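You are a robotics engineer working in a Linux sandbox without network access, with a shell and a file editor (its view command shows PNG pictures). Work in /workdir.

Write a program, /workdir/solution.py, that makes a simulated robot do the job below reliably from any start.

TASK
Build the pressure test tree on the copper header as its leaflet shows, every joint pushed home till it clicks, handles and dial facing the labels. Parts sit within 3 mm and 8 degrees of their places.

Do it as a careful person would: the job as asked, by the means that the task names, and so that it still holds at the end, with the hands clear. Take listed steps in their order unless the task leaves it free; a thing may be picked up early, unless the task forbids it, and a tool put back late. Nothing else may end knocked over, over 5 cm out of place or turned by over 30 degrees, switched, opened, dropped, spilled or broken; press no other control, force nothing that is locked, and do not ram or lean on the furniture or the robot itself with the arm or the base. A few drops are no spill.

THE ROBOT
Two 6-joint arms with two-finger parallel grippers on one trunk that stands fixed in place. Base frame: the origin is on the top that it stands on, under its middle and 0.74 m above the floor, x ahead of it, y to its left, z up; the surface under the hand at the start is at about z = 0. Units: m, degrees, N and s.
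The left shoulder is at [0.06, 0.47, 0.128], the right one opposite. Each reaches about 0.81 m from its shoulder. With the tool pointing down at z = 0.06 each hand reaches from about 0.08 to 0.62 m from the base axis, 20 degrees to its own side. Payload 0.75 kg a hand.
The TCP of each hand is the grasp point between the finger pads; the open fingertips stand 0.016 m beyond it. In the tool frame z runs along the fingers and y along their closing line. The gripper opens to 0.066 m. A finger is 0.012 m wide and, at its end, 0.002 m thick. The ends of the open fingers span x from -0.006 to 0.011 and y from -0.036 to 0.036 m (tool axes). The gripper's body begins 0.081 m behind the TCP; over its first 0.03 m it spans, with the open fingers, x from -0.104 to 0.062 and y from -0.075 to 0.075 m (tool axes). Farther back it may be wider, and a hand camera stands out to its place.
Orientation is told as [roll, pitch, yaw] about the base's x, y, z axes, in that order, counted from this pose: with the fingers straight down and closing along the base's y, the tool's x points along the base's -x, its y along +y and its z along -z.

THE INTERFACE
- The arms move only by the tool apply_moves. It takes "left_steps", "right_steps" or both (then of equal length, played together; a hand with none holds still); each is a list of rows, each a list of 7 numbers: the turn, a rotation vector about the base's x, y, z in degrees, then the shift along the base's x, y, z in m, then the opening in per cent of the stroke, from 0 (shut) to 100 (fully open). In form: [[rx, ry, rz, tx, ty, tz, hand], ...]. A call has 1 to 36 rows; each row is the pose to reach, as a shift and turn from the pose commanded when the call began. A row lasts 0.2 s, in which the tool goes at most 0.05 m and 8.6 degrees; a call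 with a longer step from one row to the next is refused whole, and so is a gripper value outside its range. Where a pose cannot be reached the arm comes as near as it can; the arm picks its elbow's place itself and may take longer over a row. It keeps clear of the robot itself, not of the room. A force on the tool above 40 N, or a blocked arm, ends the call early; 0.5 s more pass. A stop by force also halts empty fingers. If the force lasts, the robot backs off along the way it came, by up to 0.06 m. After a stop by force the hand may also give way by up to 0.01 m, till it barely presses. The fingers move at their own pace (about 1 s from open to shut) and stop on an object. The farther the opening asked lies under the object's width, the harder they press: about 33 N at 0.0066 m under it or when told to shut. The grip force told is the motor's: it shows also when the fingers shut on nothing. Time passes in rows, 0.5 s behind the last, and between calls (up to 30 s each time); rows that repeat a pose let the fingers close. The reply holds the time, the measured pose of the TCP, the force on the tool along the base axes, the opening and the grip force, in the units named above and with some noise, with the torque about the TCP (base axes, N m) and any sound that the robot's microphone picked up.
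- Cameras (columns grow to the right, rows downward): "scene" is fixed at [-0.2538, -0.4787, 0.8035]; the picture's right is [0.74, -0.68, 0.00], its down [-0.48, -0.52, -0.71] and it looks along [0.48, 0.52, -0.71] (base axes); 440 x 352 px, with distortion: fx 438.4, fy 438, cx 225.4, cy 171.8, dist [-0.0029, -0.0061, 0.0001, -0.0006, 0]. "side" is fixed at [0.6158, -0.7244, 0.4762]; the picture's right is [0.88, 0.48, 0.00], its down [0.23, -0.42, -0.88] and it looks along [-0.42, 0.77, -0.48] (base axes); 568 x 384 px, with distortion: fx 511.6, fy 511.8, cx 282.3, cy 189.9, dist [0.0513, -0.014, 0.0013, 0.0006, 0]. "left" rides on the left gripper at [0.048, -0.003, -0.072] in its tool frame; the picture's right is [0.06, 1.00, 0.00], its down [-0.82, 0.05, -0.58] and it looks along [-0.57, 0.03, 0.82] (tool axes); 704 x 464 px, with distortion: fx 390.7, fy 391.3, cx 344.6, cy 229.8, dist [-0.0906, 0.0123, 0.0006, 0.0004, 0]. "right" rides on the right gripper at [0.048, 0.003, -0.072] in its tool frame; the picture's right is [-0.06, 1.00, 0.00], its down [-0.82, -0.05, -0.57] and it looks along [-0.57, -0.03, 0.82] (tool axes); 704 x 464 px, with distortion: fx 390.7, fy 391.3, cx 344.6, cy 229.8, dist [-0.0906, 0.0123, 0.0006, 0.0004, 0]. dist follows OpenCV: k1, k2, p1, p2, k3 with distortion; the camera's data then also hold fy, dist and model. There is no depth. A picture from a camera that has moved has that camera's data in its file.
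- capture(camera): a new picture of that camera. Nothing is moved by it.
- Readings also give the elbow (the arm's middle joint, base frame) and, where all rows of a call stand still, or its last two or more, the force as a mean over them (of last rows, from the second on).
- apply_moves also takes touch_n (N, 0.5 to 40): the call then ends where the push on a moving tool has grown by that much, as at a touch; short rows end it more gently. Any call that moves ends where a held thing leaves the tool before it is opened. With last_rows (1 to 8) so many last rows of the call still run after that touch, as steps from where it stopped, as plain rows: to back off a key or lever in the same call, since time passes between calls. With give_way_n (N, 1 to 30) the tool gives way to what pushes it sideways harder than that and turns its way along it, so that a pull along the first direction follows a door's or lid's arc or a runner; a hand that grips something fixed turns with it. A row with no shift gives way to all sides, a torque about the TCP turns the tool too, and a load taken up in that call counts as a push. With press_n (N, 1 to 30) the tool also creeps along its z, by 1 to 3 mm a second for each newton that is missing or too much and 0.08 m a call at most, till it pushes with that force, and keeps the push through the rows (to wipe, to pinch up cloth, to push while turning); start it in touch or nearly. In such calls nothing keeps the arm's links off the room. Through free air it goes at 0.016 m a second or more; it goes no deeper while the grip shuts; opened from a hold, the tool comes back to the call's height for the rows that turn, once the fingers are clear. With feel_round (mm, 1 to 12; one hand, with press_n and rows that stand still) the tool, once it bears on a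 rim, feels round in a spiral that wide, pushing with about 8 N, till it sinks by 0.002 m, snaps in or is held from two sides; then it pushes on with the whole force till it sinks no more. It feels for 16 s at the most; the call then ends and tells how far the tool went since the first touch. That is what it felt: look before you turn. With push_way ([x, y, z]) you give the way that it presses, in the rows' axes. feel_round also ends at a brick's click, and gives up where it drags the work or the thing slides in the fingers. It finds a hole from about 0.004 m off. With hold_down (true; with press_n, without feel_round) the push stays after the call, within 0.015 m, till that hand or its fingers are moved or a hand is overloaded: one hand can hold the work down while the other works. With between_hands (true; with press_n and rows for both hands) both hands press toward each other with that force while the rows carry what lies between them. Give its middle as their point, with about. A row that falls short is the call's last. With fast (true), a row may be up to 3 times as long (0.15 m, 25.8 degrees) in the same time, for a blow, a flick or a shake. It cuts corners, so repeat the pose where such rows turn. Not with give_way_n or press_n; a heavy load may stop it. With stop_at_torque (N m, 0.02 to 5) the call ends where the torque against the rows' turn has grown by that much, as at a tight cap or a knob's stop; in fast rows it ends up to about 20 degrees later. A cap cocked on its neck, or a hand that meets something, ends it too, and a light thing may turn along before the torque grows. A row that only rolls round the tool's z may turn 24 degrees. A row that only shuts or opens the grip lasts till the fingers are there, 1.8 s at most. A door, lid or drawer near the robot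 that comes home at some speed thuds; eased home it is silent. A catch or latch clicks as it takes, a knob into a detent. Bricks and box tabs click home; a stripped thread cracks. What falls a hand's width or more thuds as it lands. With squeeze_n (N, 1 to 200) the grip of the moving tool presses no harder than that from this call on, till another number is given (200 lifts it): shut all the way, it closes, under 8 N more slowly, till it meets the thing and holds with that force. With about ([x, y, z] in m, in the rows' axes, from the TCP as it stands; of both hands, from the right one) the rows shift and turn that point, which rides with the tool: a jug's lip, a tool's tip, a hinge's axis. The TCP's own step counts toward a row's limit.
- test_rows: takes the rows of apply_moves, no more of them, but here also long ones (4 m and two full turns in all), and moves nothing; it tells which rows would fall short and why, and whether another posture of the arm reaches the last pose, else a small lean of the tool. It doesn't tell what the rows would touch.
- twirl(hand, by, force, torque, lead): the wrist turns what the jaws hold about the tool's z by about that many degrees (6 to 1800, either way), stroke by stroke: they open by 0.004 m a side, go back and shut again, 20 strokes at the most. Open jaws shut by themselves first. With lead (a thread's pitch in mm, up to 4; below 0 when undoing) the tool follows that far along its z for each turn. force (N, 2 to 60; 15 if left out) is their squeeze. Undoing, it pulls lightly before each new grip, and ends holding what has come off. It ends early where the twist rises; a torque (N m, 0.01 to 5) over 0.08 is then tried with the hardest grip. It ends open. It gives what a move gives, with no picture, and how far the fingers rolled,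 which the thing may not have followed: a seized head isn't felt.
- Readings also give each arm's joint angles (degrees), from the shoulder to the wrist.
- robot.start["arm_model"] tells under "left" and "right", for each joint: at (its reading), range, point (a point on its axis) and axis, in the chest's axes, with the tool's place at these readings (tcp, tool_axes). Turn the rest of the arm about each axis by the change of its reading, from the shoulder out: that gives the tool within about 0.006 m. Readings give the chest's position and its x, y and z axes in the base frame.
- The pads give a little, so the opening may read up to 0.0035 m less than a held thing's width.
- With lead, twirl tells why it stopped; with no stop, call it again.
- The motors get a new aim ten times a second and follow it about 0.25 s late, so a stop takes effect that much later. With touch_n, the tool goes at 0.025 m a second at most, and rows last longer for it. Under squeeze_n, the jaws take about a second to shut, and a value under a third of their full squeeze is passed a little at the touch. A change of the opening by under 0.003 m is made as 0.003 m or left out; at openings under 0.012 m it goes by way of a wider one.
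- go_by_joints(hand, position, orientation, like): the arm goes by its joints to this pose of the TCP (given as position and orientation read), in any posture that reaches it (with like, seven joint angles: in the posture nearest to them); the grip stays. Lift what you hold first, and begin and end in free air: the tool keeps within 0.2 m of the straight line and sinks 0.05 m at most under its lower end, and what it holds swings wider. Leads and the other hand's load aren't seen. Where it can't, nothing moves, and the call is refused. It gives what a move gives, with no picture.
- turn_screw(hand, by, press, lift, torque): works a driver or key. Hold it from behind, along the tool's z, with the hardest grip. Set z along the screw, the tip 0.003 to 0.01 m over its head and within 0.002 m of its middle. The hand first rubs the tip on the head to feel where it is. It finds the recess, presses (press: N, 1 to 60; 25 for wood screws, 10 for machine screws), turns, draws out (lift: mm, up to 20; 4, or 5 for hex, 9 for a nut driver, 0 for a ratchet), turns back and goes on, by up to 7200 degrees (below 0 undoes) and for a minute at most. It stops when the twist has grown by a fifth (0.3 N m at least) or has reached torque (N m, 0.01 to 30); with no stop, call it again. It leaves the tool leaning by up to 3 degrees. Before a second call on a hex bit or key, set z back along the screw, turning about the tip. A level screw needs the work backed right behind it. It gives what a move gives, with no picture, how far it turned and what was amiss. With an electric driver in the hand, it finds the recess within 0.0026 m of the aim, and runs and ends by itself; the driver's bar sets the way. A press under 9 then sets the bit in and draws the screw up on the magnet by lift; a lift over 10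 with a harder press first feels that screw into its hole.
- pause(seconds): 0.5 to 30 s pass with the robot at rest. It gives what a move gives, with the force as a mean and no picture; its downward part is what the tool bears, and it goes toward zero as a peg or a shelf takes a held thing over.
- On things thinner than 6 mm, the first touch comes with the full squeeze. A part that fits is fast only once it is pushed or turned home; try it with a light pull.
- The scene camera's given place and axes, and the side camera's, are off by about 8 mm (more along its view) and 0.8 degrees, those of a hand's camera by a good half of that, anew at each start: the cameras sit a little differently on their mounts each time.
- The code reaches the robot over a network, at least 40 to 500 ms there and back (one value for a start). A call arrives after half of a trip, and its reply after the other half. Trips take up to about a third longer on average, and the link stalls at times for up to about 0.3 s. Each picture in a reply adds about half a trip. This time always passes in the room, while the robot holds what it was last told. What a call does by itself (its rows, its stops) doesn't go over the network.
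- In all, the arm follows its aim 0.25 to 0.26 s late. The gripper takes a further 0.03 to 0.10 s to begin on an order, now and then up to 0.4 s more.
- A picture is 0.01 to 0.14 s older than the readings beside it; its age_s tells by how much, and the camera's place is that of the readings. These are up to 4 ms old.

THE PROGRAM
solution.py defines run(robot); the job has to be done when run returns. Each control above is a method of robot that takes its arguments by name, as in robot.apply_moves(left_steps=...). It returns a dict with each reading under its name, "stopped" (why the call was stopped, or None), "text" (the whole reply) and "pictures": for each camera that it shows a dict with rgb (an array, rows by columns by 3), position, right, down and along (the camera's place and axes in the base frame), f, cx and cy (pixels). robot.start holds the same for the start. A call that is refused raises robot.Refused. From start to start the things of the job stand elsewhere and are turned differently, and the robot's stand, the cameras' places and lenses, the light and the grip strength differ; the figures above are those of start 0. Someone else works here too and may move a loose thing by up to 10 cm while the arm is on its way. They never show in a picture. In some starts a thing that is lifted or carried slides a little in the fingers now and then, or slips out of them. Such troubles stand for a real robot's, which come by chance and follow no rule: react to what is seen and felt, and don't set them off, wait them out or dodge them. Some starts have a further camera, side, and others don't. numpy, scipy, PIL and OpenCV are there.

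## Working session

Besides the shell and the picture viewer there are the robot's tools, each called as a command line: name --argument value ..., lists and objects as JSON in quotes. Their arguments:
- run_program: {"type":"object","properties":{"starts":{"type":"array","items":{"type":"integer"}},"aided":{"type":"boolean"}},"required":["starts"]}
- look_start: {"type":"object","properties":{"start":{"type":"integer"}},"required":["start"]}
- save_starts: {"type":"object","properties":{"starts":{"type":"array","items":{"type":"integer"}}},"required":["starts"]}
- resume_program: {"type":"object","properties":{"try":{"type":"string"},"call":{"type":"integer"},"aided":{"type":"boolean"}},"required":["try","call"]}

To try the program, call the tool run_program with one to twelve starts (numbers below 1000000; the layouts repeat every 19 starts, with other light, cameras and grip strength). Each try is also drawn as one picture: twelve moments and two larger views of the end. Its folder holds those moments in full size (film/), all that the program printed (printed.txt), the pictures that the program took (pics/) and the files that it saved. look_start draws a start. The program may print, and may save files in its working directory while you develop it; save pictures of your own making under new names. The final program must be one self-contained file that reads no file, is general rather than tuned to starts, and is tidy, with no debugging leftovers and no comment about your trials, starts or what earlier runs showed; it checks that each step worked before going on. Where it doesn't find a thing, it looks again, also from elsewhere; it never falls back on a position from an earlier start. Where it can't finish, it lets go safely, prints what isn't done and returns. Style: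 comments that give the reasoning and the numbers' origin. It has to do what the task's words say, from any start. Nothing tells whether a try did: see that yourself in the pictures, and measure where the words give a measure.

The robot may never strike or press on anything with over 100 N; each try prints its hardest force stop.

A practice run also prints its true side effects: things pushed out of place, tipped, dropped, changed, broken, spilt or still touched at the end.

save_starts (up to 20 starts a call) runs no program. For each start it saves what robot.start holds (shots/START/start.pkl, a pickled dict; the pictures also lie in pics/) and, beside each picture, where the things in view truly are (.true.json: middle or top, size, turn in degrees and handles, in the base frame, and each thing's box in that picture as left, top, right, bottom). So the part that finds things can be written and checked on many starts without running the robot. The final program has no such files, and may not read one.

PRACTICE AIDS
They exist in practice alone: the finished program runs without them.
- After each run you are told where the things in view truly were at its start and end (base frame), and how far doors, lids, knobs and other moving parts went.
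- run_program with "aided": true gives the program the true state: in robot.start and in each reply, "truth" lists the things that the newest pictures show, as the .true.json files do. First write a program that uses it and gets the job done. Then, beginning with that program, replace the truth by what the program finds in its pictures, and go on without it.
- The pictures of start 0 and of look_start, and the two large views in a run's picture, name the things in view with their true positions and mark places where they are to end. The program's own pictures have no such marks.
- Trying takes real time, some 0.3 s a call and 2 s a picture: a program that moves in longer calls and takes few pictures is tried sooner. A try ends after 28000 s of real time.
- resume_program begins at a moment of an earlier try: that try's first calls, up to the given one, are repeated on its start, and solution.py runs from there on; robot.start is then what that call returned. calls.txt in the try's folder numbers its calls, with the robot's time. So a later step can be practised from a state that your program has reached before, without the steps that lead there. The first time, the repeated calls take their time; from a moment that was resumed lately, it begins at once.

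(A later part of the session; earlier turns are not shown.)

```bash
cd /workdir; cat dev/src/30_vision.py dev/src/50_calibrate.py
```

```text
# ----------------------------------------------------------------------------------------------------------- vision

# Each material's tone beside the bench's, which takes out a camera's cast and exposure: mean and spread, measured
# on pixels inside fitted outlines, with the spreads widened by about a quarter.
COLOURS = np.array([
    [[0.05, -0.02, 0.00], [0.16, 0.05, 0.30]],      # WOOD
    [[0.95, -0.41, -0.22], [0.32, 0.13, 0.25]],     # BRASS
    [[0.90, 0.16, -0.15], [0.28, 0.08, 0.22]],      # COPPER
    [[0.90, 0.93, 0.00], [0.33, 0.28, 0.30]],       # RED
    [[-1.35, 0.03, -0.22], [0.40, 0.14, 0.38]],     # BLUE
    [[-0.35, 0.00, 0.02], [0.15, 0.05, 0.32]],      # WHITE
    [[-0.62, -1.20, -0.27], [0.25, 0.25, 0.30]],    # GREEN
    [[-0.30, 0.03, -1.15], [0.20, 0.06, 0.32]],     # BLACK
    [[1.00, -0.12, -1.00], [0.55, 0.30, 0.32]],     # BORE
], dtype="f4")
PLAIN_WOOD = np.array([0.62, -0.01, 5.13], dtype="f4")
ALIKE = np.eye(len(COLOURS), dtype=bool)            # pairs of materials with no edge to be seen between them
ALIKE[BORE, [BLACK, BRASS, COPPER]] = ALIKE[[BLACK, BRASS, COPPER], BORE] = True


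def tone(light):
    """Warmth, tint and brightness, as logarithms. Light that has bounced off wood changes the first, not the second."""
    red, green, blue = np.moveaxis(np.log(128 * light ** (1 / 2.2) + 6), -1, 0)
    return np.stack([red - blue, red - green + 0.75 * (blue - green), np.maximum(np.maximum(red, green), blue)], -1)


def cast(things, rays):
    """Depth, material and index of the first of the things (shape, pose in the camera) that each ray meets."""
    depth, material, who = np.full(len(rays), np.inf), np.full(len(rays), WOOD), np.full(len(rays), -1)
    for k, (shape, pose) in enumerate(things):
        t, found = shape.cast(-pose[:3, 3] @ pose[:3, :3], rays @ pose[:3, :3])
        nearer = t < depth
        depth[nearer], material[nearer], who[nearer] = t[nearer], found[nearer], k
    return depth, material, who


class Lens:
    def __init__(self, picture, shrink=1):
        self.size = np.array(picture["rgb"].shape[1::-1]) // shrink
        self.focal = np.array([picture["f"], picture.get("fy", picture["f"])]) / shrink
        self.centre = (np.array([picture["cx"], picture["cy"]]) + 0.5) / shrink - 0.5
        self.distortion = np.array(picture.get("dist", np.zeros(5)), dtype=float)

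    def project(self, points):
        depth = np.maximum(points[..., 2], MM)
        x, y = points[..., 0] / depth, points[..., 1] / depth
        k1, k2, p1, p2, _ = self.distortion
        rr = np.minimum(x * x + y * y, 2)           # the polynomial folds back far outside the picture
        scale = 1 + k1 * rr + k2 * rr * rr
        return np.stack([x * scale + 2 * p1 * x * y + p2 * (rr + 2 * x * x),
                         y * scale + p1 * (rr + 2 * y * y) + 2 * p2 * x * y], -1) * self.focal + self.centre

    def rays(self, pixels):
        plane = (np.asarray(pixels, dtype=float) - self.centre) / self.focal
        plane = cv2.undistortPoints(plane.reshape(-1, 1, 2), np.eye(3), self.distortion).reshape(-1, 2)
        rays = np.c_[plane, np.ones(len(plane))]
        return rays / norm(rays, axis=1, keepdims=True)

    def shows(self, pixels, border=0):
        return ((pixels >= border) & (pixels < self.size - 1 - border)).all(-1)


class View:
    """A picture from a hand's camera, with the joint readings and the opening that belong to it.

    A close one is taken at half size: in full detail, round metal mirrors its surroundings all along its outline.
    """

    def __init__(self, arm, picture, joints, opening, close=False):
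        self.arm, self.lens, self.joints = arm, Lens(picture, 1 + close), joints
        self.fingers = finger_shape(round(2 * opening / MM) / 2)
        # Blur mixes light, not its gamma-coded value: only in linear light does a blurred edge stay in its place.
        light = cv2.resize((picture["rgb"].astype("f4") / 128) ** 2.2, self.lens.size, interpolation=cv2.INTER_AREA)
        self.light = cv2.GaussianBlur(light, (0, 0), 0.7)
        tones = tone(self.light[::4, ::4]).reshape(-1, 3)
        wooden = (abs(tones - PLAIN_WOOD) < [0.3, 0.14, 0.9]).all(1)
        wood = np.median(tones[wooden], 0) if wooden.sum() > 200 else PLAIN_WOOD
        self.brightness = wood[2]
        arm.woods.append(wood)
        self.header = None                          # the header's pose in the camera, and how well that is known
        self.maps = None

    @cached_property
    def wood(self):
        """A camera's cast is the same in all its pictures, its exposure is not."""
        return np.r_[np.median(self.arm.woods, 0)[:2], self.brightness].astype("f4")

    @property
    def camera(self):
        return self.arm.tool_at(self.joints) @ self.arm.mount

    def staged(self, things):
        """The things in the camera's axes, and behind them in the list the fingers."""
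        to_camera = inv(self.camera)
        return [(shape, to_camera @ pose) for shape, pose in things] + [(self.fingers, inv(self.arm.mount))]

    def shows(self, points, within=0.42):
        """Whether points are near enough, in the picture and not behind the open fingers."""
        seen = carry(inv(self.camera), np.reshape(points, (-1, 3)))
        return (self.arm.in_sight(seen) & (norm(seen, axis=1) < within)).reshape(np.shape(points)[:-1])

    def sample(self, pixels):
        return cv2.remap(self.light, pixels.astype("f4"), None, cv2.INTER_LINEAR, borderMode=cv2.BORDER_REPLICATE)

    def chances(self, light):
        """How likely each material is for these colours. Heavy tails allow for glints and shadows."""
        off = ((tone(light) - self.wood)[..., None, :] - COLOURS[:, 0]) / COLOURS[:, 1]
        likelihood = (1 + (off * off).sum(-1) / 6) ** -4.5 / COLOURS[:, 1].prod(1)
        return likelihood / (likelihood.sum(-1, keepdims=True) + 0.02)

    def material_maps(self):
        """The chances for every second pixel, in 255ths, one map for each material."""
        if self.maps is None:
            self.maps = np.moveaxis(255 * self.chances(self.light[::2, ::2]), -1, 0).astype("u1", order="C")
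        return self.maps

    def hidden(self, things):
        """Which of every second pixel show the fingers or any of the things, bare wood aside."""
        rows, columns = np.mgrid[0:self.lens.size[1]:4, 0:self.lens.size[0]:4]
        material = cast(self.staged(things), self.lens.rays(np.c_[columns.ravel(), rows.ravel()]))[1]
        mask = cv2.dilate((material != WOOD).reshape(rows.shape).astype("u1"), np.ones((2, 2), "u1"))
        return cv2.resize(mask, tuple((self.lens.size + 1) // 2), interpolation=cv2.INTER_NEAREST) > 0

    def on_level(self, pixels, height):
        """Where the pixels' rays meet a level plane."""
        camera = self.camera
        rays = self.lens.rays(pixels) @ camera[:3, :3].T
        return camera[:3, 3] + rays * ((height - camera[2, 3]) / np.minimum(rays[:, 2], -1e-3))[:, None]

    def outline(self, staged):
        """Where the first staged thing shows an edge between materials that differ: its points, their pixels, the
        edge's normals in the picture, and the materials behind and before it."""
        shape, pose = staged[0]
        points, tangents = shape.edges(-pose[:3, 3] @ pose[:3, :3])
        seen = carry(pose, points)
        pixels = self.lens.project(seen)
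        along = (self.lens.project(seen + 1e-4 * tangents @ pose[:3, :3].T) - pixels) / 1e-4
        length, focal = norm(along, axis=1), self.lens.focal[0]
        keep = (seen[:, 2] > 0.02) & self.lens.shows(pixels, 6) & (length * seen[:, 2] > 0.25 * focal)
        points, pixels, distance = points[keep], pixels[keep], norm(seen[keep], axis=1)
        normals = along[keep, ::-1] * [-1, 1] / length[keep, None]
        if not len(points):
            return points, pixels, normals, np.zeros((2, 0), int)
        rays = self.lens.rays(np.concatenate([pixels + side * normals for side in (-1.6, 1.6, -0.25, 0.25)]))
        depth, material, who = (a.reshape(4, -1) for a in cast(staged, rays))
        # A quarter pixel inside its outline, a round piece of 13 mm radius is nearer by the root term.
        own = (who[2:] == 0) & (abs(depth[2:] - distance) < 2 * MM + np.sqrt(13 * MM * distance / focal))
        covered = (who[:2] != 0) & (depth[:2] < distance - 2 * MM)
        keep = (~ALIKE[material[0], material[1]] & (material[:2] == material[2:]).all(0)
                & own.any(0) & ~covered.any(0))
        return points[keep], pixels[keep], normals[keep], material[:2, keep]

    def edge_offsets(self, pixels, normals, materials, reach):
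        """How far along each normal the picture changes from the one material to the other, and how surely."""
        steps = np.arange(-reach - 3, reach + 4.0)
        across = pixels[:, None] + steps[:, None] * normals[:, None]
        sideways = (normals[:, ::-1] * [1, -1])[:, None]
        profile = sum(self.sample(across + side * sideways) for side in (-1.2, 0, 1.2)) / 3
        chances, each = self.chances(profile), np.arange(len(pixels))
        first = chances[each, :, materials[0]] - chances[each, :, materials[1]]
        change = np.maximum(first[:, :-6] + first[:, 1:-5] - first[:, 5:-1] - first[:, 6:], 0) / 4
        colour = profile[:, 5:-1] - profile[:, 1:-5]
        colour /= norm(colour, axis=2, keepdims=True) + 1e-6
        slope = (profile[:, 2:] - profile[:, :-2]) / 2
        before, here, after = ((slope[:, j:slope.shape[1] - 4 + j] * colour).sum(-1) for j in (1, 2, 3))
        peak = (here >= before) & (here > after) & (here > 0)
        offsets = steps[3:-3] + np.clip((before - after) / np.minimum(before - 2 * here + after, -1e-9) / 2, -0.5, 0.5)
        score = peak * change * here / (abs(here) + 0.05 * profile[:, 3:-3].max(-1) + 1e-3)
        best = (score * np.exp(-0.5 * (offsets / reach) ** 2)).argmax(1)
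        score = score[each, best]
        return offsets[each, best], np.minimum(score / 0.3, 1) * (score > 0.06)

    def colour_match(self, staged):
        """How well the picture shows the first staged thing's materials (0 to 1), and the share of it in sight."""
        shape, pose = staged[0]
        corners = self.lens.project(carry(pose, np.concatenate(shape.points)))
        low, high = corners.min(0), corners.max(0)
        step = max(1, np.sqrt(np.prod(high - low) / 1200))
        pixels = np.c_[tuple(grid(np.arange(low[0], high[0], step), np.arange(low[1], high[1], step)))]
        shown = self.lens.shows(pixels)
        if shown.sum() < 20:
            return 0.0, 0.0
        rays = self.lens.rays(pixels)
        _, material, who = cast(staged, rays)
        shown &= who == 0
        if shown.sum() < 20:
            return 0.0, 0.0
        chances, material = self.chances(self.sample(pixels[shown][None])[0]), material[shown]
        means = [chances[material == m, m].mean() for m in set(material) - {WOOD, BORE}
                 if (material == m).sum() >= 6]
        match = np.exp(np.log(np.add(means, 1e-3)).mean()) if means else 0.0
        return match, shown.sum() / np.isfinite(cast(staged[:1], rays)[0]).sum()


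def trust(pose, turns, shifts, height=0.0):
    """The weight of a guess of a pose, from its spreads about and along the parent's axes, at a height on its z."""
    to_parent = np.kron(np.eye(2), pose[:3, :3])
    to_parent[3:, :3] = pose[:3, :3] @ np.cross(np.eye(3), [0, 0, height]).T
    spread = np.r_[np.broadcast_to(turns, 3), np.broadcast_to(shifts, 3)]
    return to_parent.T @ (to_parent / spread[:, None] ** 2)


def fit_outline(views, shape, guess, weight, others=(), reaches=(10, 7, 5, 3, 3), staging=None):
    """Moves a shape from its guessed pose till its outline lies on the pictures' edges, sought ever nearer (pixels).

    Gives the pose, the weight that the pictures lend it, the share of the outline that was found, and its length.
    """
    pose, known, found = guess, np.zeros((6, 6)), np.zeros(0)
    for reach in reaches:
        marks = []
        for view in views:
            staged = staging(pose) if staging else view.staged([(shape, pose), *others])
            points, pixels, normals, materials = view.outline(staged)
            if len(points) >= 8:
                offsets, sure = view.edge_offsets(pixels, normals, materials, reach)
                aims = (pixels * normals).sum(1) + offsets
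                marks.append((view.lens, staged[0][1] @ inv(pose), points, normals, aims, sure))
        if not marks:
            return guess, np.zeros((6, 6)), 0.0, 0
        for scale in np.array([0.6, 0.4, 0.25, 0.2]) * reach:
            slopes, misses = [], []
            for lens, to_camera, points, normals, aims, _ in marks:
                probes = carry(to_camera @ pose, points + 1e-6 * np.eye(4, 3, -1)[:, None])
                across = (lens.project(probes) * normals).sum(-1)
                pull = (across[1:] - across[0]).T / 1e-6
                slopes.append(np.c_[np.cross(points, pull), pull])
                misses.append(aims - across[0])
            slopes, misses = np.concatenate(slopes), np.concatenate(misses)
            sure = np.concatenate([mark[-1] for mark in marks])
            # Neighbouring points err together, so each counts a quarter; far misses hardly count at all.
            counts = 0.25 * sure / (1 + (misses / scale) ** 2) ** 2 / max(1, scale) ** 2
            known = slopes.T @ (slopes * counts[:, None])
            pose = nudge(pose, np.linalg.solve(known + weight, slopes.T @ (counts * misses) - weight @ gap(guess, pose)))
        found = sure * (abs(misses) < 1.5)
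    return pose, known, found.mean(), len(found)


# ------------------------------------------------------------------------------------------------------ calibration

def fit_in_camera(view, shape, guess, turns, shifts, reaches):
    """Fits a pose in the camera's own axes, behind the fingers; this does not lean on the arm's readings."""
    fingers = (view.fingers, inv(view.arm.mount))
    return fit_outline([view], shape, guess, trust(guess, turns, shifts), reaches=reaches,
                       staging=lambda pose: [(shape, pose), fingers])


def measure_mount(arm, views):
    """Finds the camera's true place on the hand from the fingers' outlines. It may be off by 14 mm, or 40 pixels."""
    fingers, guess = views[0].fingers, inv(arm.told_mount)
    pose, _, found, _ = fit_outline(views, fingers, guess, trust(guess, 0.3 * DEG, 5 * MM),
                                    reaches=(40, 30, 20, 12, 8, 5, 3, 3), staging=lambda pose: [(fingers, pose)])
    if found < 0.4:
        return False
    arm.seen_mount = arm.mount = inv(pose)
    return True


def patches(view, material):
    mask = cv2.morphologyEx((view.material_maps()[material] > 127).astype("u1"), cv2.MORPH_CLOSE, np.ones((5, 5), "u1"))
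    _, _, stats, middles = cv2.connectedComponentsWithStats(mask)
    return 2 * middles[1:][stats[1:, cv2.CC_STAT_AREA] >= 25]


def sight_header(view, expected=None):
    """Measures the header in a picture, starting from its expected pose or from a red and a blue label."""
    guesses, to_camera = [], inv(view.camera)
    if expected is not None:
        guesses.append((to_camera @ expected, 2 * DEG, 8 * MM, (10, 8, 5, 3, 3)))
    elif len(patches(view, RED)) and len(patches(view, BLUE)):
        labels = (view.on_level(patches(view, colour), LABEL_MIDDLE[1] * MM) for colour in (RED, BLUE))
        for red, blue in product(*labels):
            if abs(norm(red - blue) - SOCKET_SPACING * MM) < 20 * MM:
                pose = (shift(*(red + blue)[:2] / 2) @ turn(Z, np.arctan2(*(red - blue)[1::-1]) - np.pi / 2)
                        @ shift(-LABEL_MIDDLE[0] * MM, -SOCKET_SPACING / 2 * MM))
                guesses.append((to_camera @ pose, 3.5 * DEG, 15 * MM, (16, 12, 10, 8, 5, 3, 3)))
    view.header, most = None, 200                   # outline points that must be found
    for guess in guesses:
        pose, known, found, length = fit_in_camera(view, HEADER, *guess)
        if found > 0.5 and found * length > most:
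            view.header, most = (pose, known), found * length


def calibrate(arms, views):
    """Finds each arm's joint offsets and camera mount, and the one level header that all pictures show.

    Constant offsets explain the pose error to 0.3 mm. Gives the header's pose and the views that agree with it.
    """
    views = [view for view in views if view.header]
    seen = np.array([view.header[0] for view in views])
    floor = np.diag([0.06 * DEG] * 3 + [0.2 * MM] * 3) ** 2
    whiten = np.array([np.linalg.cholesky(inv(inv(view.header[1] + np.eye(6)) + floor)).T for view in views])
    joints = np.array([view.joints for view in views])
    own = [np.array([view.arm is arm for view in views]) for arm in arms]

    def misses(x):
        cameras, beliefs = np.zeros_like(seen), []
        for arm, mine, (offsets, twist) in zip(arms, own, x[3:].reshape(-1, 2, 6)):
            arm.offsets, arm.mount = offsets, nudge(arm.seen_mount, twist)
            cameras[mine] = arm.tool_at(joints[mine]) @ arm.mount
            beliefs += [offsets / (2.5 * DEG), gap(inv(arm.seen_mount), inv(arm.mount)) / np.repeat([0.25 * DEG, 0.5 * MM], 3)]
        header = shift(*x[:2]) @ turn(Z, x[2])
        return np.r_[(whiten @ gap(seen, inv(cameras) @ header)[..., None]).ravel(), np.concatenate(beliefs)]

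    rough = np.array([view.camera for view in views]) @ seen
    x = np.r_[np.median(rough[:, :2, 3], 0), np.angle((rough[:, X, X] + 1j * rough[:, Y, X]).sum()),
              np.concatenate([np.r_[arm.offsets, np.zeros(6)] for arm in arms])]
    x = least_squares(misses, x, x_scale=0.01, loss="soft_l1", max_nfev=40).x
    agree = norm(misses(x)[:6 * len(views)].reshape(-1, 6), axis=1) < 10
    return shift(*x[:2]) @ turn(Z, x[2]), [view for view, good in zip(views, agree) if good]
```

```bash
cd /workdir; cat dev/src/40_arm.py dev/src/60_search.py
```

```text
# ------------------------------------------------------------------------------------------------------------- arms

STROKE = 66 * MM
FINGERTIP = np.array([4, 0, 16]) * MM               # the middle of the shut fingers' end, in the tool's axes
STIFFNESS = np.array([45, 240, 180, 40, 55, 12])    # N m / rad of the joints, from the force read against deflection


class Stuck(Exception):
    """The job cannot go on."""


class Link:
    """The robot, its latest readings, and the sounds heard since they were last asked for."""

    def __init__(self, robot):
        self.robot, self.readings, self.sounds = robot, robot.start, ""

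    def call(self, control, **arguments):
        self.readings = getattr(self.robot, control)(**arguments)
        self.sounds += f" {self.readings.get('heard') or ''}"
        return self.readings["stopped"]

    def clicked(self):
        sounds, self.sounds = self.sounds, ""
        return "snap" in sounds or "click" in sounds


def camera_pose(picture):
    pose = shift(*picture["position"])
    pose[:3, :3] = Rotation.from_matrix(np.transpose([picture[a] for a in ("right", "down", "along")])).as_matrix()
    return pose


class Arm:
    """Joints are always told as they read. Tool poses are true ones: the calibrated offsets lie between the two."""

    def __init__(self, link, hand):
        self.link, self.hand = link, hand
        picture = link.readings["pictures"][hand]
        self.lens = Lens(picture)
        self.told_mount = self.mount = inv(self.read_pose) @ camera_pose(picture)
        self.offsets = np.zeros(6)
        self.asked_opening = self.opening
        self.woods = []                             # the bench's tone in each of its pictures

    def reading(self, name):
        return np.array(self.link.readings[f"{self.hand}_{name}"], dtype=float)

    @property
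    def read_pose(self):
        pose = shift(*self.reading("position"))
        pose[:3, :3] = Rotation.from_euler("xyz", self.reading("orientation") * DEG).as_matrix()
        return pose @ FINGERS_DOWN

    @property
    def joints(self):
        return backward(self.hand, self.read_pose)

    @property
    def tool(self):
        return self.tool_at(self.joints)

    @property
    def opening(self):
        return float(self.reading("opening"))

    def tool_at(self, joints):
        return forward(self.hand, joints + self.offsets)[0]

    def joints_for(self, tool):
        return backward(self.hand, tool) - self.offsets

    def look(self, close=True):
        picture = self.link.robot.capture(camera=self.hand)["pictures"][self.hand]
        joints = backward(self.hand, camera_pose(picture) @ inv(self.told_mount))
        return View(self, picture, joints, self.opening, close)

    def in_sight(self, seen):
        """Whether points in the camera's axes are well inside its picture and not behind the open fingers."""
        pixels = self.lens.project(seen)
        index = np.clip(pixels, 0, self.lens.size - 1).astype(int) // 2
        return (seen[..., Z] > 0.04) & self.lens.shows(pixels, 20) & ~self.blind[index[..., 1], index[..., 0]]

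    def play(self, steps, **options):
        """Plays turns and shifts as rows; tells why the call was stopped, if it was."""
        percent = float(np.clip(100 * self.asked_opening / STROKE, 0, 100))
        rows = [[*map(float, np.r_[step[:3] / DEG, step[3:]]), percent] for step in steps]
        return self.link.call("apply_moves", **{f"{self.hand}_steps": rows}, **options)

    def ramp(self, step, **options):
        """One straight step, in rows of 15 mm and 5 degrees at most, and a row in which the arm catches up."""
        n = min(2 + int(max(norm(step[:3]) / (5 * DEG), norm(step[3:]) / (15 * MM))), 35)
        return self.play(np.outer(np.r_[1:n + 1, n] / n, step), **options)

    def set_opening(self, opening):
        if opening != self.asked_opening or abs(self.opening - opening) > 3 * MM:
            self.asked_opening = opening
            self.play(np.zeros((1, 6)))

    def way_to(self, tool):
        """Steps are counted from the pose read, not the one commanded: the arm's sag then drops out."""
        return travel(self.read_pose, forward(self.hand, self.joints_for(tool))[0])

    def follow(self, path, pace):
        """Runs along closely spaced joint values, in rows of at most pace (m) and 6 degrees."""
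        poses = forward(self.hand, path)[0]
        steps = travel(poses[:-1], poses[1:])
        rows = np.r_[0, np.cumsum(np.max([norm(steps[:, :3], axis=1) / (6 * DEG), norm(steps[:, 3:], axis=1) / pace,
                                          abs(np.diff(path, axis=0)).max(1) / (9 * DEG)], 0))]
        marks = np.linspace(0, rows[-1], int(rows[-1]) + 2)
        poses = forward(self.hand, np.stack([np.interp(marks, rows, joint) for joint in path.T], 1))[0]
        for first in range(0, len(poses) - 1, 36):
            stopped = self.play(travel(poses[first], poses[first + 1:first + 37]))
            if stopped:
                return stopped
        return None

    def close_in(self, tool, way, stations, tries=5, watch=True):
        """Comes to a pose along a direction, by stops at these distances before it (mm), correcting at each.

        The shoulder has 1.3 degrees of friction play, so the tool is never sent back the way it came. Each move also
        scatters by about 1 mm, so only part of a small sideways error is taken out at a time.
        """
        for distance in [*stations, *[0] * tries]:
            step = self.way_to(shift(*(-distance * MM * way)) @ tool)
            ahead = step[3:] @ way
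            step[3:] -= ahead * way
            if distance == 0 and ahead < 1.2 * MM:
                return None
            if norm(step[3:]) < 3 * MM:
                step *= 0.7
            step[3:] += max(ahead, 0) * way
            stopped = self.ramp(step)
            if stopped:
                return stopped
            if watch and self.reading("wrist_force") @ way < -12:
                return "touch"
        return None

    def step_for(self, force, point):
        """The step of the command that lets the soft joints bear this force at a point without the tool moving."""
        joints = self.joints
        slopes = travel(forward(self.hand, joints)[0], forward(self.hand, joints + 1e-6 * np.eye(6))[0]) / 1e-6
        return -(slopes @ np.r_[np.cross(point - self.tool[:3, 3], force), force] / STIFFNESS) @ slopes

    def push_down(self, point):
        """Pushes on a point, 3 N harder at each step, and tells whether it clicked.

        Pushed by a plain downward command, the soft arm also pushes sideways, and a joint then binds and takes twice
        the force. So each step is reckoned through the joints' stiffness, and takes out most of the sideways force.
        """
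        total, clicked, log = np.zeros(6), self.link.clicked(), []
        start = self.tool
        for _ in range(30):
            force = self.reading("wrist_force")
            if clicked or force[Z] > 37:
                break
            step = self.step_for(np.r_[-0.6 * force[:2], 3], point)
            total += step
            stopped = self.play(np.outer([0.5, 1, 1], step))
            clicked = self.link.clicked()
            log.append([*self.reading("wrist_force").round(), round((self.tool - start)[Z, 3] / MM, 1)])
            if stopped:
                total[:] = 0                        # after a stop the command is back at the pose reached
                break
        note("pushed", clicked, np.array(log[::-1][::2][:7][::-1]).tolist(), travel(start, self.tool))
        self.ramp(-total)
        return clicked


# ------------------------------------------------------------------------------------------------------- clearances

def box_points(xs, ys, zs, step=19):
    return np.c_[tuple(grid(*(np.linspace(*span, 2 + int(np.ptp(span) / step)) for span in (xs, ys, zs))))] * MM


# The gripper's body in the tool's axes, from pictures that the other hand took: rails, motor, the two cameras with
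# their struts. Wrist and arm are balls.
BODY = np.concatenate([box_points((-22, 22), (-75, 75), (-104, -68), 23), box_points((-38, 30), (-22, 22), (-135, -84), 35),
                       box_points((-106, -58), (-21, 21), (-137, -92), 27), box_points((40, 62), (-11, 11), (-94, -72), 23),
                       np.array([[-115, -21, -124], [-115, 21, -124]]) * MM])
WRIST_RADIUS = 38 * MM


def finger_points(opening):
    z = np.array([16, 11, 5, -2, -10, -20, -32, -45, -60])[:, None, None, None]
    depth = 16 - z
    x = -0.9 - 0.365 * depth + np.array([0, 0.5, 1])[:, None, None] * (9.9 + 0.563 * depth + 7 * (z < -40))
    y = opening / MM / 2 + np.concatenate([0.1 * depth, np.minimum(1.9 + 0.43 * depth, 29)], -2)
    return np.stack(np.broadcast_arrays(x, y * np.array([-1, 1]), z), -1).reshape(-1, 3) * MM


# Columns of a table of clearances, with the least that will do for a hand at work and what is ample. Fingers may
# nudge a loose part. The body keeps above all that may lie flat on the bench unseen.
TIPS_BENCH, TIPS_FIXED, TIPS_LOOSE, BODY_BENCH, BODY_THINGS, LOAD, SLACK = range(7)
LEAST = np.array([2 * MM, 1 * MM, -4 * MM, 38 * MM, 9 * MM, 6 * MM, 3 * DEG])
AMPLE = np.array([5 * MM, 7 * MM, 5 * MM, 55 * MM, 30 * MM, 20 * MM, 16 * DEG])


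def slack(joints):
    return np.minimum(joints - JOINT_RANGE[0], JOINT_RANGE[1] - joints).min(-1)


def clearances(arm, joints, opening, things, load=None):
    """For each row of joints, how far fingers, body and load (points in the tool's axes) keep from the things.

    things: shape, pose, whether it is loose, and a margin to keep from it.
    """
    tool, elbow = forward(arm.hand, joints + arm.offsets)
    wrist = tool[:, :3, 3] - HAND * tool[:, :3, Z]
    balls = [wrist + 0.04 * tool[:, :3, Z], *(wrist + share * (elbow - wrist) for share in (0, 0.15, 0.3, 0.5, 0.75, 1))]
    groups = [(carry(tool, finger_points(opening)), 0, TIPS_FIXED, TIPS_BENCH), (carry(tool, BODY), 0, BODY_THINGS, BODY_BENCH),
              (np.stack(balls, 1), WRIST_RADIUS, BODY_THINGS, BODY_BENCH)]
    if load is not None:
        groups.append((carry(tool, load), 0, LOAD, LOAD))
    table = np.ones((len(joints), len(LEAST)))
    table[:, SLACK] = slack(joints)
    for points, radius, column, bench in groups:
        table[:, bench] = np.minimum(table[:, bench], points[..., Z].min(1) - radius)
        low, high = points.min(1) - radius, points.max(1) + radius
        for shape, pose, loose, margin in things:
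            bounds = carry(pose, shape.bounds)
            near = np.flatnonzero(((low < bounds.max(0) + margin + 0.035) & (high > bounds.min(0) - margin - 0.035)).all(1))
            if len(near):
                local = (points[near].reshape(-1, 3) - pose[:3, 3]) @ pose[:3, :3]
                distance = shape.distance(local).reshape(len(near), -1).min(1) - radius - margin
                into = TIPS_LOOSE if loose and column == TIPS_FIXED else column
                table[near, into] = np.minimum(table[near, into], distance)
    return table


def strain(table):
    """0 where all clearances are ample, 1 more for each that is at its least, and infinite beyond that."""
    want = np.maximum(AMPLE - table, 0) / (AMPLE - LEAST)
    return np.where((want > 1).any(-1), np.inf, (want ** 2).sum(-1))


def find_path(arm, goal, things, load, random):
    """Closely spaced joint values from where the arm is to the goal, or None.

    The way is straight in the joints, or leads over stops at which the shoulder has lifted the arm, or over chance
    ones. It should widen its clearance from that of its two ends to 30 mm; failing that, keep what they have.
    """
    start, lift = arm.joints, np.eye(6)[1] * DEG
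    ways = [[start - a * lift, goal - b * lift] for a, b in sorted(product((0, 7, 15, 28), repeat=2), key=sum)]
    ways += [[start - 7 * lift, np.clip((start + goal) / 2 - 15 * lift + random.normal(0, 25 * DEG, 6), *JOINT_RANGE),
              goal - 7 * lift] for _ in range(40)]
    best, best_room = None, -4 * MM
    for way in ways:
        stops = [start, *way, goal]
        path = np.concatenate([np.linspace(a, b, 2 + int(abs(b - a).max() / (1.5 * DEG))) for a, b in zip(stops, stops[1:])])
        table = clearances(arm, path, arm.opening, things, load)
        table[:, BODY_BENCH] -= 25 * MM
        room = table[:, :SLACK].min(1)
        gone = np.r_[0, np.cumsum(norm(np.diff(arm.tool_at(path)[:, :3, 3], axis=0), axis=1))]
        if (room > np.minimum(np.minimum(room[0] + 0.2 * gone, room[-1] + 0.2 * (gone[-1] - gone)), 30 * MM) - 3 * MM).all():
            return path
        spare = room.min() - min(room[0], room[-1], 18 * MM)
        if spare > best_room:
            best, best_room = path, spare
    return best


# ----------------------------------------------------------------------------------------------------------- search

MAP_CORNER, MAP_STEP, MAP_SIZE = np.array([0, -0.6]), 3 * MM, (210, 420)
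MAP_PLACES = np.c_[np.c_[tuple(grid(*map(np.arange, MAP_SIZE)))] * MAP_STEP + MAP_CORNER, np.zeros(np.prod(MAP_SIZE))]


def top_view(views, height, material):
    """The bench from above: the chance of a material at a height. A top at that height shows in all pictures and a
    side face only in some, so the lower third of the pictures decides."""
    places = MAP_PLACES + [0, 0, height]
    layers = np.full((len(views), len(places)), np.inf, "f4")
    for layer, view in zip(layers, views):
        shown = view.shows(places, 0.5)
        columns, rows = view.lens.project(carry(inv(view.camera), places[shown])).round().astype(int).T
        layer[shown] = material((tone(view.light[rows, columns]) - view.wood)[:, 0])
    count = np.isfinite(layers).sum(0)
    return np.where(count, np.sort(layers, 0)[count // 3, np.arange(len(places))], 0).reshape(MAP_SIZE)


# Both go by warmth beside the bench's: pine has 0.25, brass and copper over 0.6, paper -0.5.
def pine(warmth):
    return np.interp(warmth, [-0.1, 0.3, 0.5, 0.7], [0, 1, 1, 0.5])


def paper(warmth):
    return np.interp(warmth, [-0.35, -0.15], [1, 0])


def find_border(top, corners, heading, skew):
    """The level pose at which a top view has its material to the left of a line of corners (mm) and not to the right,
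    and how far that holds (0 to 1)."""
    corners = np.c_[corners, np.zeros(len(corners))] * MM
    probes = []
    for a, b in zip(corners, corners[1:]):
        left, n = np.cross([0, 0, 1], b - a) / norm(b - a), int(norm(b - a) / (25 * MM)) + 1
        line = a + np.outer((np.arange(n) + 0.5) / n, b - a)
        probes.append(line[:, None] + np.outer([14, 6, 2, -2, -6, -14], left) * MM)
    probes, best = np.concatenate(probes).reshape(-1, 3), shift(0.3, 0.03) @ turn(Z, heading)
    for spans, counts in (((0.26, 0.5, skew), (87, 167, 5)), ((8 * MM, 8 * MM, skew / 2), (17, 17, 17))):
        x, y, yaw = grid(*(np.unique(np.linspace(-span, span, n)) for span, n in zip(spans, counts)))
        poses, scores = shift(x, y) @ best @ turn(Z, yaw), []
        for some in np.array_split(poses, 20):
            cells = ((carry(some, probes)[..., 1::-1] - MAP_CORNER[::-1]) / MAP_STEP).astype("f4")
            values = cv2.remap(top, cells, None, cv2.INTER_LINEAR).reshape(len(some), -1, 2, 3).mean((1, 3))
            scores.append(values[:, 0] - values[:, 1])
        scores = np.concatenate(scores)
        best = poses[scores.argmax()]
    return best, scores.max()


def rectangle(shape):
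    (x0, y0, _), (x1, y1, _) = shape.bounds[[0, -1]] / MM
    return [(x0, y0), (x1, y0), (x1, y1), (x0, y1), (x0, y0)]


def probe(view, maps, materials, wanted, seen):
    """For each row of points in the camera's axes, the share that shows one of the materials (or, unwanted, none)."""
    index = np.clip(view.lens.project(seen) + 1, 0, view.lens.size - 1).astype(int) // 2
    share = sum(maps[material][index[..., 1], index[..., 0]].mean(-1) for material in materials) / 255
    return share if wanted else 1 - share


def guess_poses(view, maps, part):
    """The likeliest poses of a part in one picture, with their scores.

    Each way in which it can rest is tried at every heading, wherever the colour of its first probes shows.
    """
    (colour,), keys, _ = part.probes[0]
    rows, columns = np.nonzero(cv2.blur(maps[colour], (2, 2)) > 127)
    if not len(rows):
        return []
    to_camera, kept = inv(view.camera), []
    for rests in part.kind.rests:
        found = []
        for rest in rests:
            turned = turn(Z, around(12)) @ rest
            key = carry(turned, keys).mean(1)
            seeds = view.on_level(2 * np.c_[columns, rows], key[0, Z])
            seeds = seeds[(norm(seeds - view.camera[:3, 3], axis=1) < 0.45) & (seeds[:, X] < 0.6)]
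            seeds = seeds[np.unique((seeds[:, :2] // (4 * MM)) @ [1000, 1], return_index=True)[1]]
            seed, yaw = grid(np.arange(len(seeds)), np.arange(len(turned)))
            scores, seen = np.ones(len(seed)), carry(to_camera, seeds).astype("f4")
            for materials, points, wanted in part.probes[::-1]:
                offsets = ((carry(turned, points) - key[:, None]) @ to_camera[:3, :3].T).astype("f4")
                share = probe(view, maps, materials, wanted, seen[seed, None] + offsets[yaw])
                seed, yaw, scores = (a[share > 0.2] for a in (seed, yaw, scores * abs(share) ** (1 / len(part.probes))))
            found += [(scores[i], shift(*(seeds[seed[i]] - key[yaw[i]])) @ turned[yaw[i]]) for i in np.argsort(-scores)[:150]]
        found.sort(key=lambda guess: -guess[0])
        for _ in range(3):
            if found and found[0][0] > 0.35:
                kept.append(found[0])
                again = part.alike(np.array([pose for _, pose in found]), found[0][1])
                found = [guess for guess, same in zip(found, again) if not same]
    return kept


def propped(part, pose, view):
    """The pose, and those that look the same in this picture but lie on or lean against something."""
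    middle = part.middle(pose)
    ray = view.camera[:3, 3] - middle
    rise, tilt = grid(np.array([0, 6, 12, 19, 27, 36]) * MM, np.array([0, -15, 15, -30, 30]) * DEG)
    tilts = shift(0 * tilt)
    tilts[:, :3, :3] = Rotation.from_rotvec(np.outer(tilt, np.cross(pose[:3, Z], UP))).as_matrix()
    return shift(*(middle + np.outer(rise, ray / ray[Z])).T) @ tilts @ shift(*-middle) @ pose


def rank_guesses(part, views, maps):
    """Guesses (pose and picture) from all pictures, first those that the other pictures bear out."""
    guesses = [(score, pose, view) for view, own in zip(views, maps) for score, pose in guess_poses(view, own, part)]
    if not guesses:
        return []
    poses, total, count = np.array([propped(part, *guess[1:]) for guess in guesses]), 0, 1
    for view, own in zip(views, maps):
        shares = [probe(view, own, materials, wanted, carry(inv(view.camera) @ poses, points))
                  for materials, points, wanted in part.probes]
        shown = view.shows(part.middle(poses[:, :1]))
        total, count = total + shown * abs(np.prod(shares, 0)) ** (1 / len(shares)), count + shown
    ranks = np.array([guess[:1] for guess in guesses]) * (0.2 + total / count)
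    ranks[:, 1:] *= 0.85                            # most things lie flat on the bench
    return [(poses[i, ranks[i].argmax()], guesses[i][2]) for i in np.argsort(-ranks.max(1))]


def views_of(point, views, first, count):
    """The first view, and others that show the point from directions as different as may be."""
    def direction(view):
        return (point - view.camera[:3, 3]) / norm(point - view.camera[:3, 3])

    showing, chosen = [view for view in views if view.shows(point) and view is not first], [first]
    while showing and len(chosen) < count:
        apart = [min(norm(direction(view) - direction(other)) for other in chosen) - 2 * norm(point - view.camera[:3, 3])
                 for view in showing]
        chosen.append(showing.pop(int(np.argmax(apart))))
    return chosen


def match(views, shape, pose, others):
    """How well the colours in the pictures suit the shape at this pose, and how much of it they show."""
    matches, shares = np.transpose([view.colour_match(view.staged([(shape, pose), *others])) for view in views])
    return matches @ shares / (shares.sum() + 1e-9), shares.sum()


def rests_freely(part, pose, others):
    """Whether a part could be there: on or near the bench, and not inside anything. The block has holes for pipes."""
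    skin = carry(pose, part.shape.skin)
    standing = part.kind is PIPE and pose[Z, Z] > 0.9
    return -5 * MM < skin[:, Z].min() < 70 * MM and all(
        shape.distance(carry(inv(at), skin)).min() > -(3 if shape is LEAFLET else 7) * MM
        for shape, at in others if not (standing and shape is PIPE_BLOCK))


def mark_down(views, pose):
    """A pipe's pose, told with the end as its lower that has the dark depth mark 21 mm from it."""
    dips = np.zeros(2)
    for view, end in product(views, (0, 1)):
        to_camera = inv(view.camera) @ (pose @ PIPE.end_for_end if end else pose)
        eye = inv(to_camera)[:2, 3]
        line = np.c_[np.tile(8 * MM * eye / norm(eye), (33, 1)), (JOINT_DEPTH + np.linspace(-6, 6, 33)) * MM]
        if view.shows(carry(pose, on_axis(15, 57))).all():
            brightness = tone(view.sample(view.lens.project(carry(to_camera, line))[None])[0])[:, 2]
            dips[end] += (np.minimum(brightness[:-12], brightness[12:]) - brightness[6:-6]).max()
    return pose @ PIPE.end_for_end if dips[1] > dips[0] else pose


def find_part(part, views, maps, others, enough, hints=()):
    """The part's pose, or None. A guess from one picture counts only as far as outline and colours fit in several."""
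    best, tried = None, []
    hinted = [(pose, view) for pose in hints for view in [view for view in views if view.shows(part.middle(pose))][:1]]
    for guess, view in hinted + rank_guesses(part, views, maps):
        if len(tried) >= 20 or enough > 0.65:
            break
        if sum(part.alike(guess, other) for other in tried) >= 2:
            continue
        tried.append(guess)
        pose, _, found, _ = fit_outline([view], part.shape, guess, trust(guess, 9 * DEG, 6 * MM, part.kind.middle), others)
        if found < 0.4:
            continue
        several = views_of(part.middle(pose), views, view, 4)
        pose, _, found, _ = fit_outline(several, part.shape, pose, trust(pose, 9 * DEG, 6 * MM, part.kind.middle), others)
        colours, shown = match(several, part.shape, pose, others)
        score = found * np.sqrt(colours) * min(1, shown / 1.5)
        if score > enough and rests_freely(part, pose, others):
            best, enough = pose, score
    return mark_down(views, best) if best is not None and part.kind is PIPE and abs(best[Z, Z]) < 0.9 else best
```

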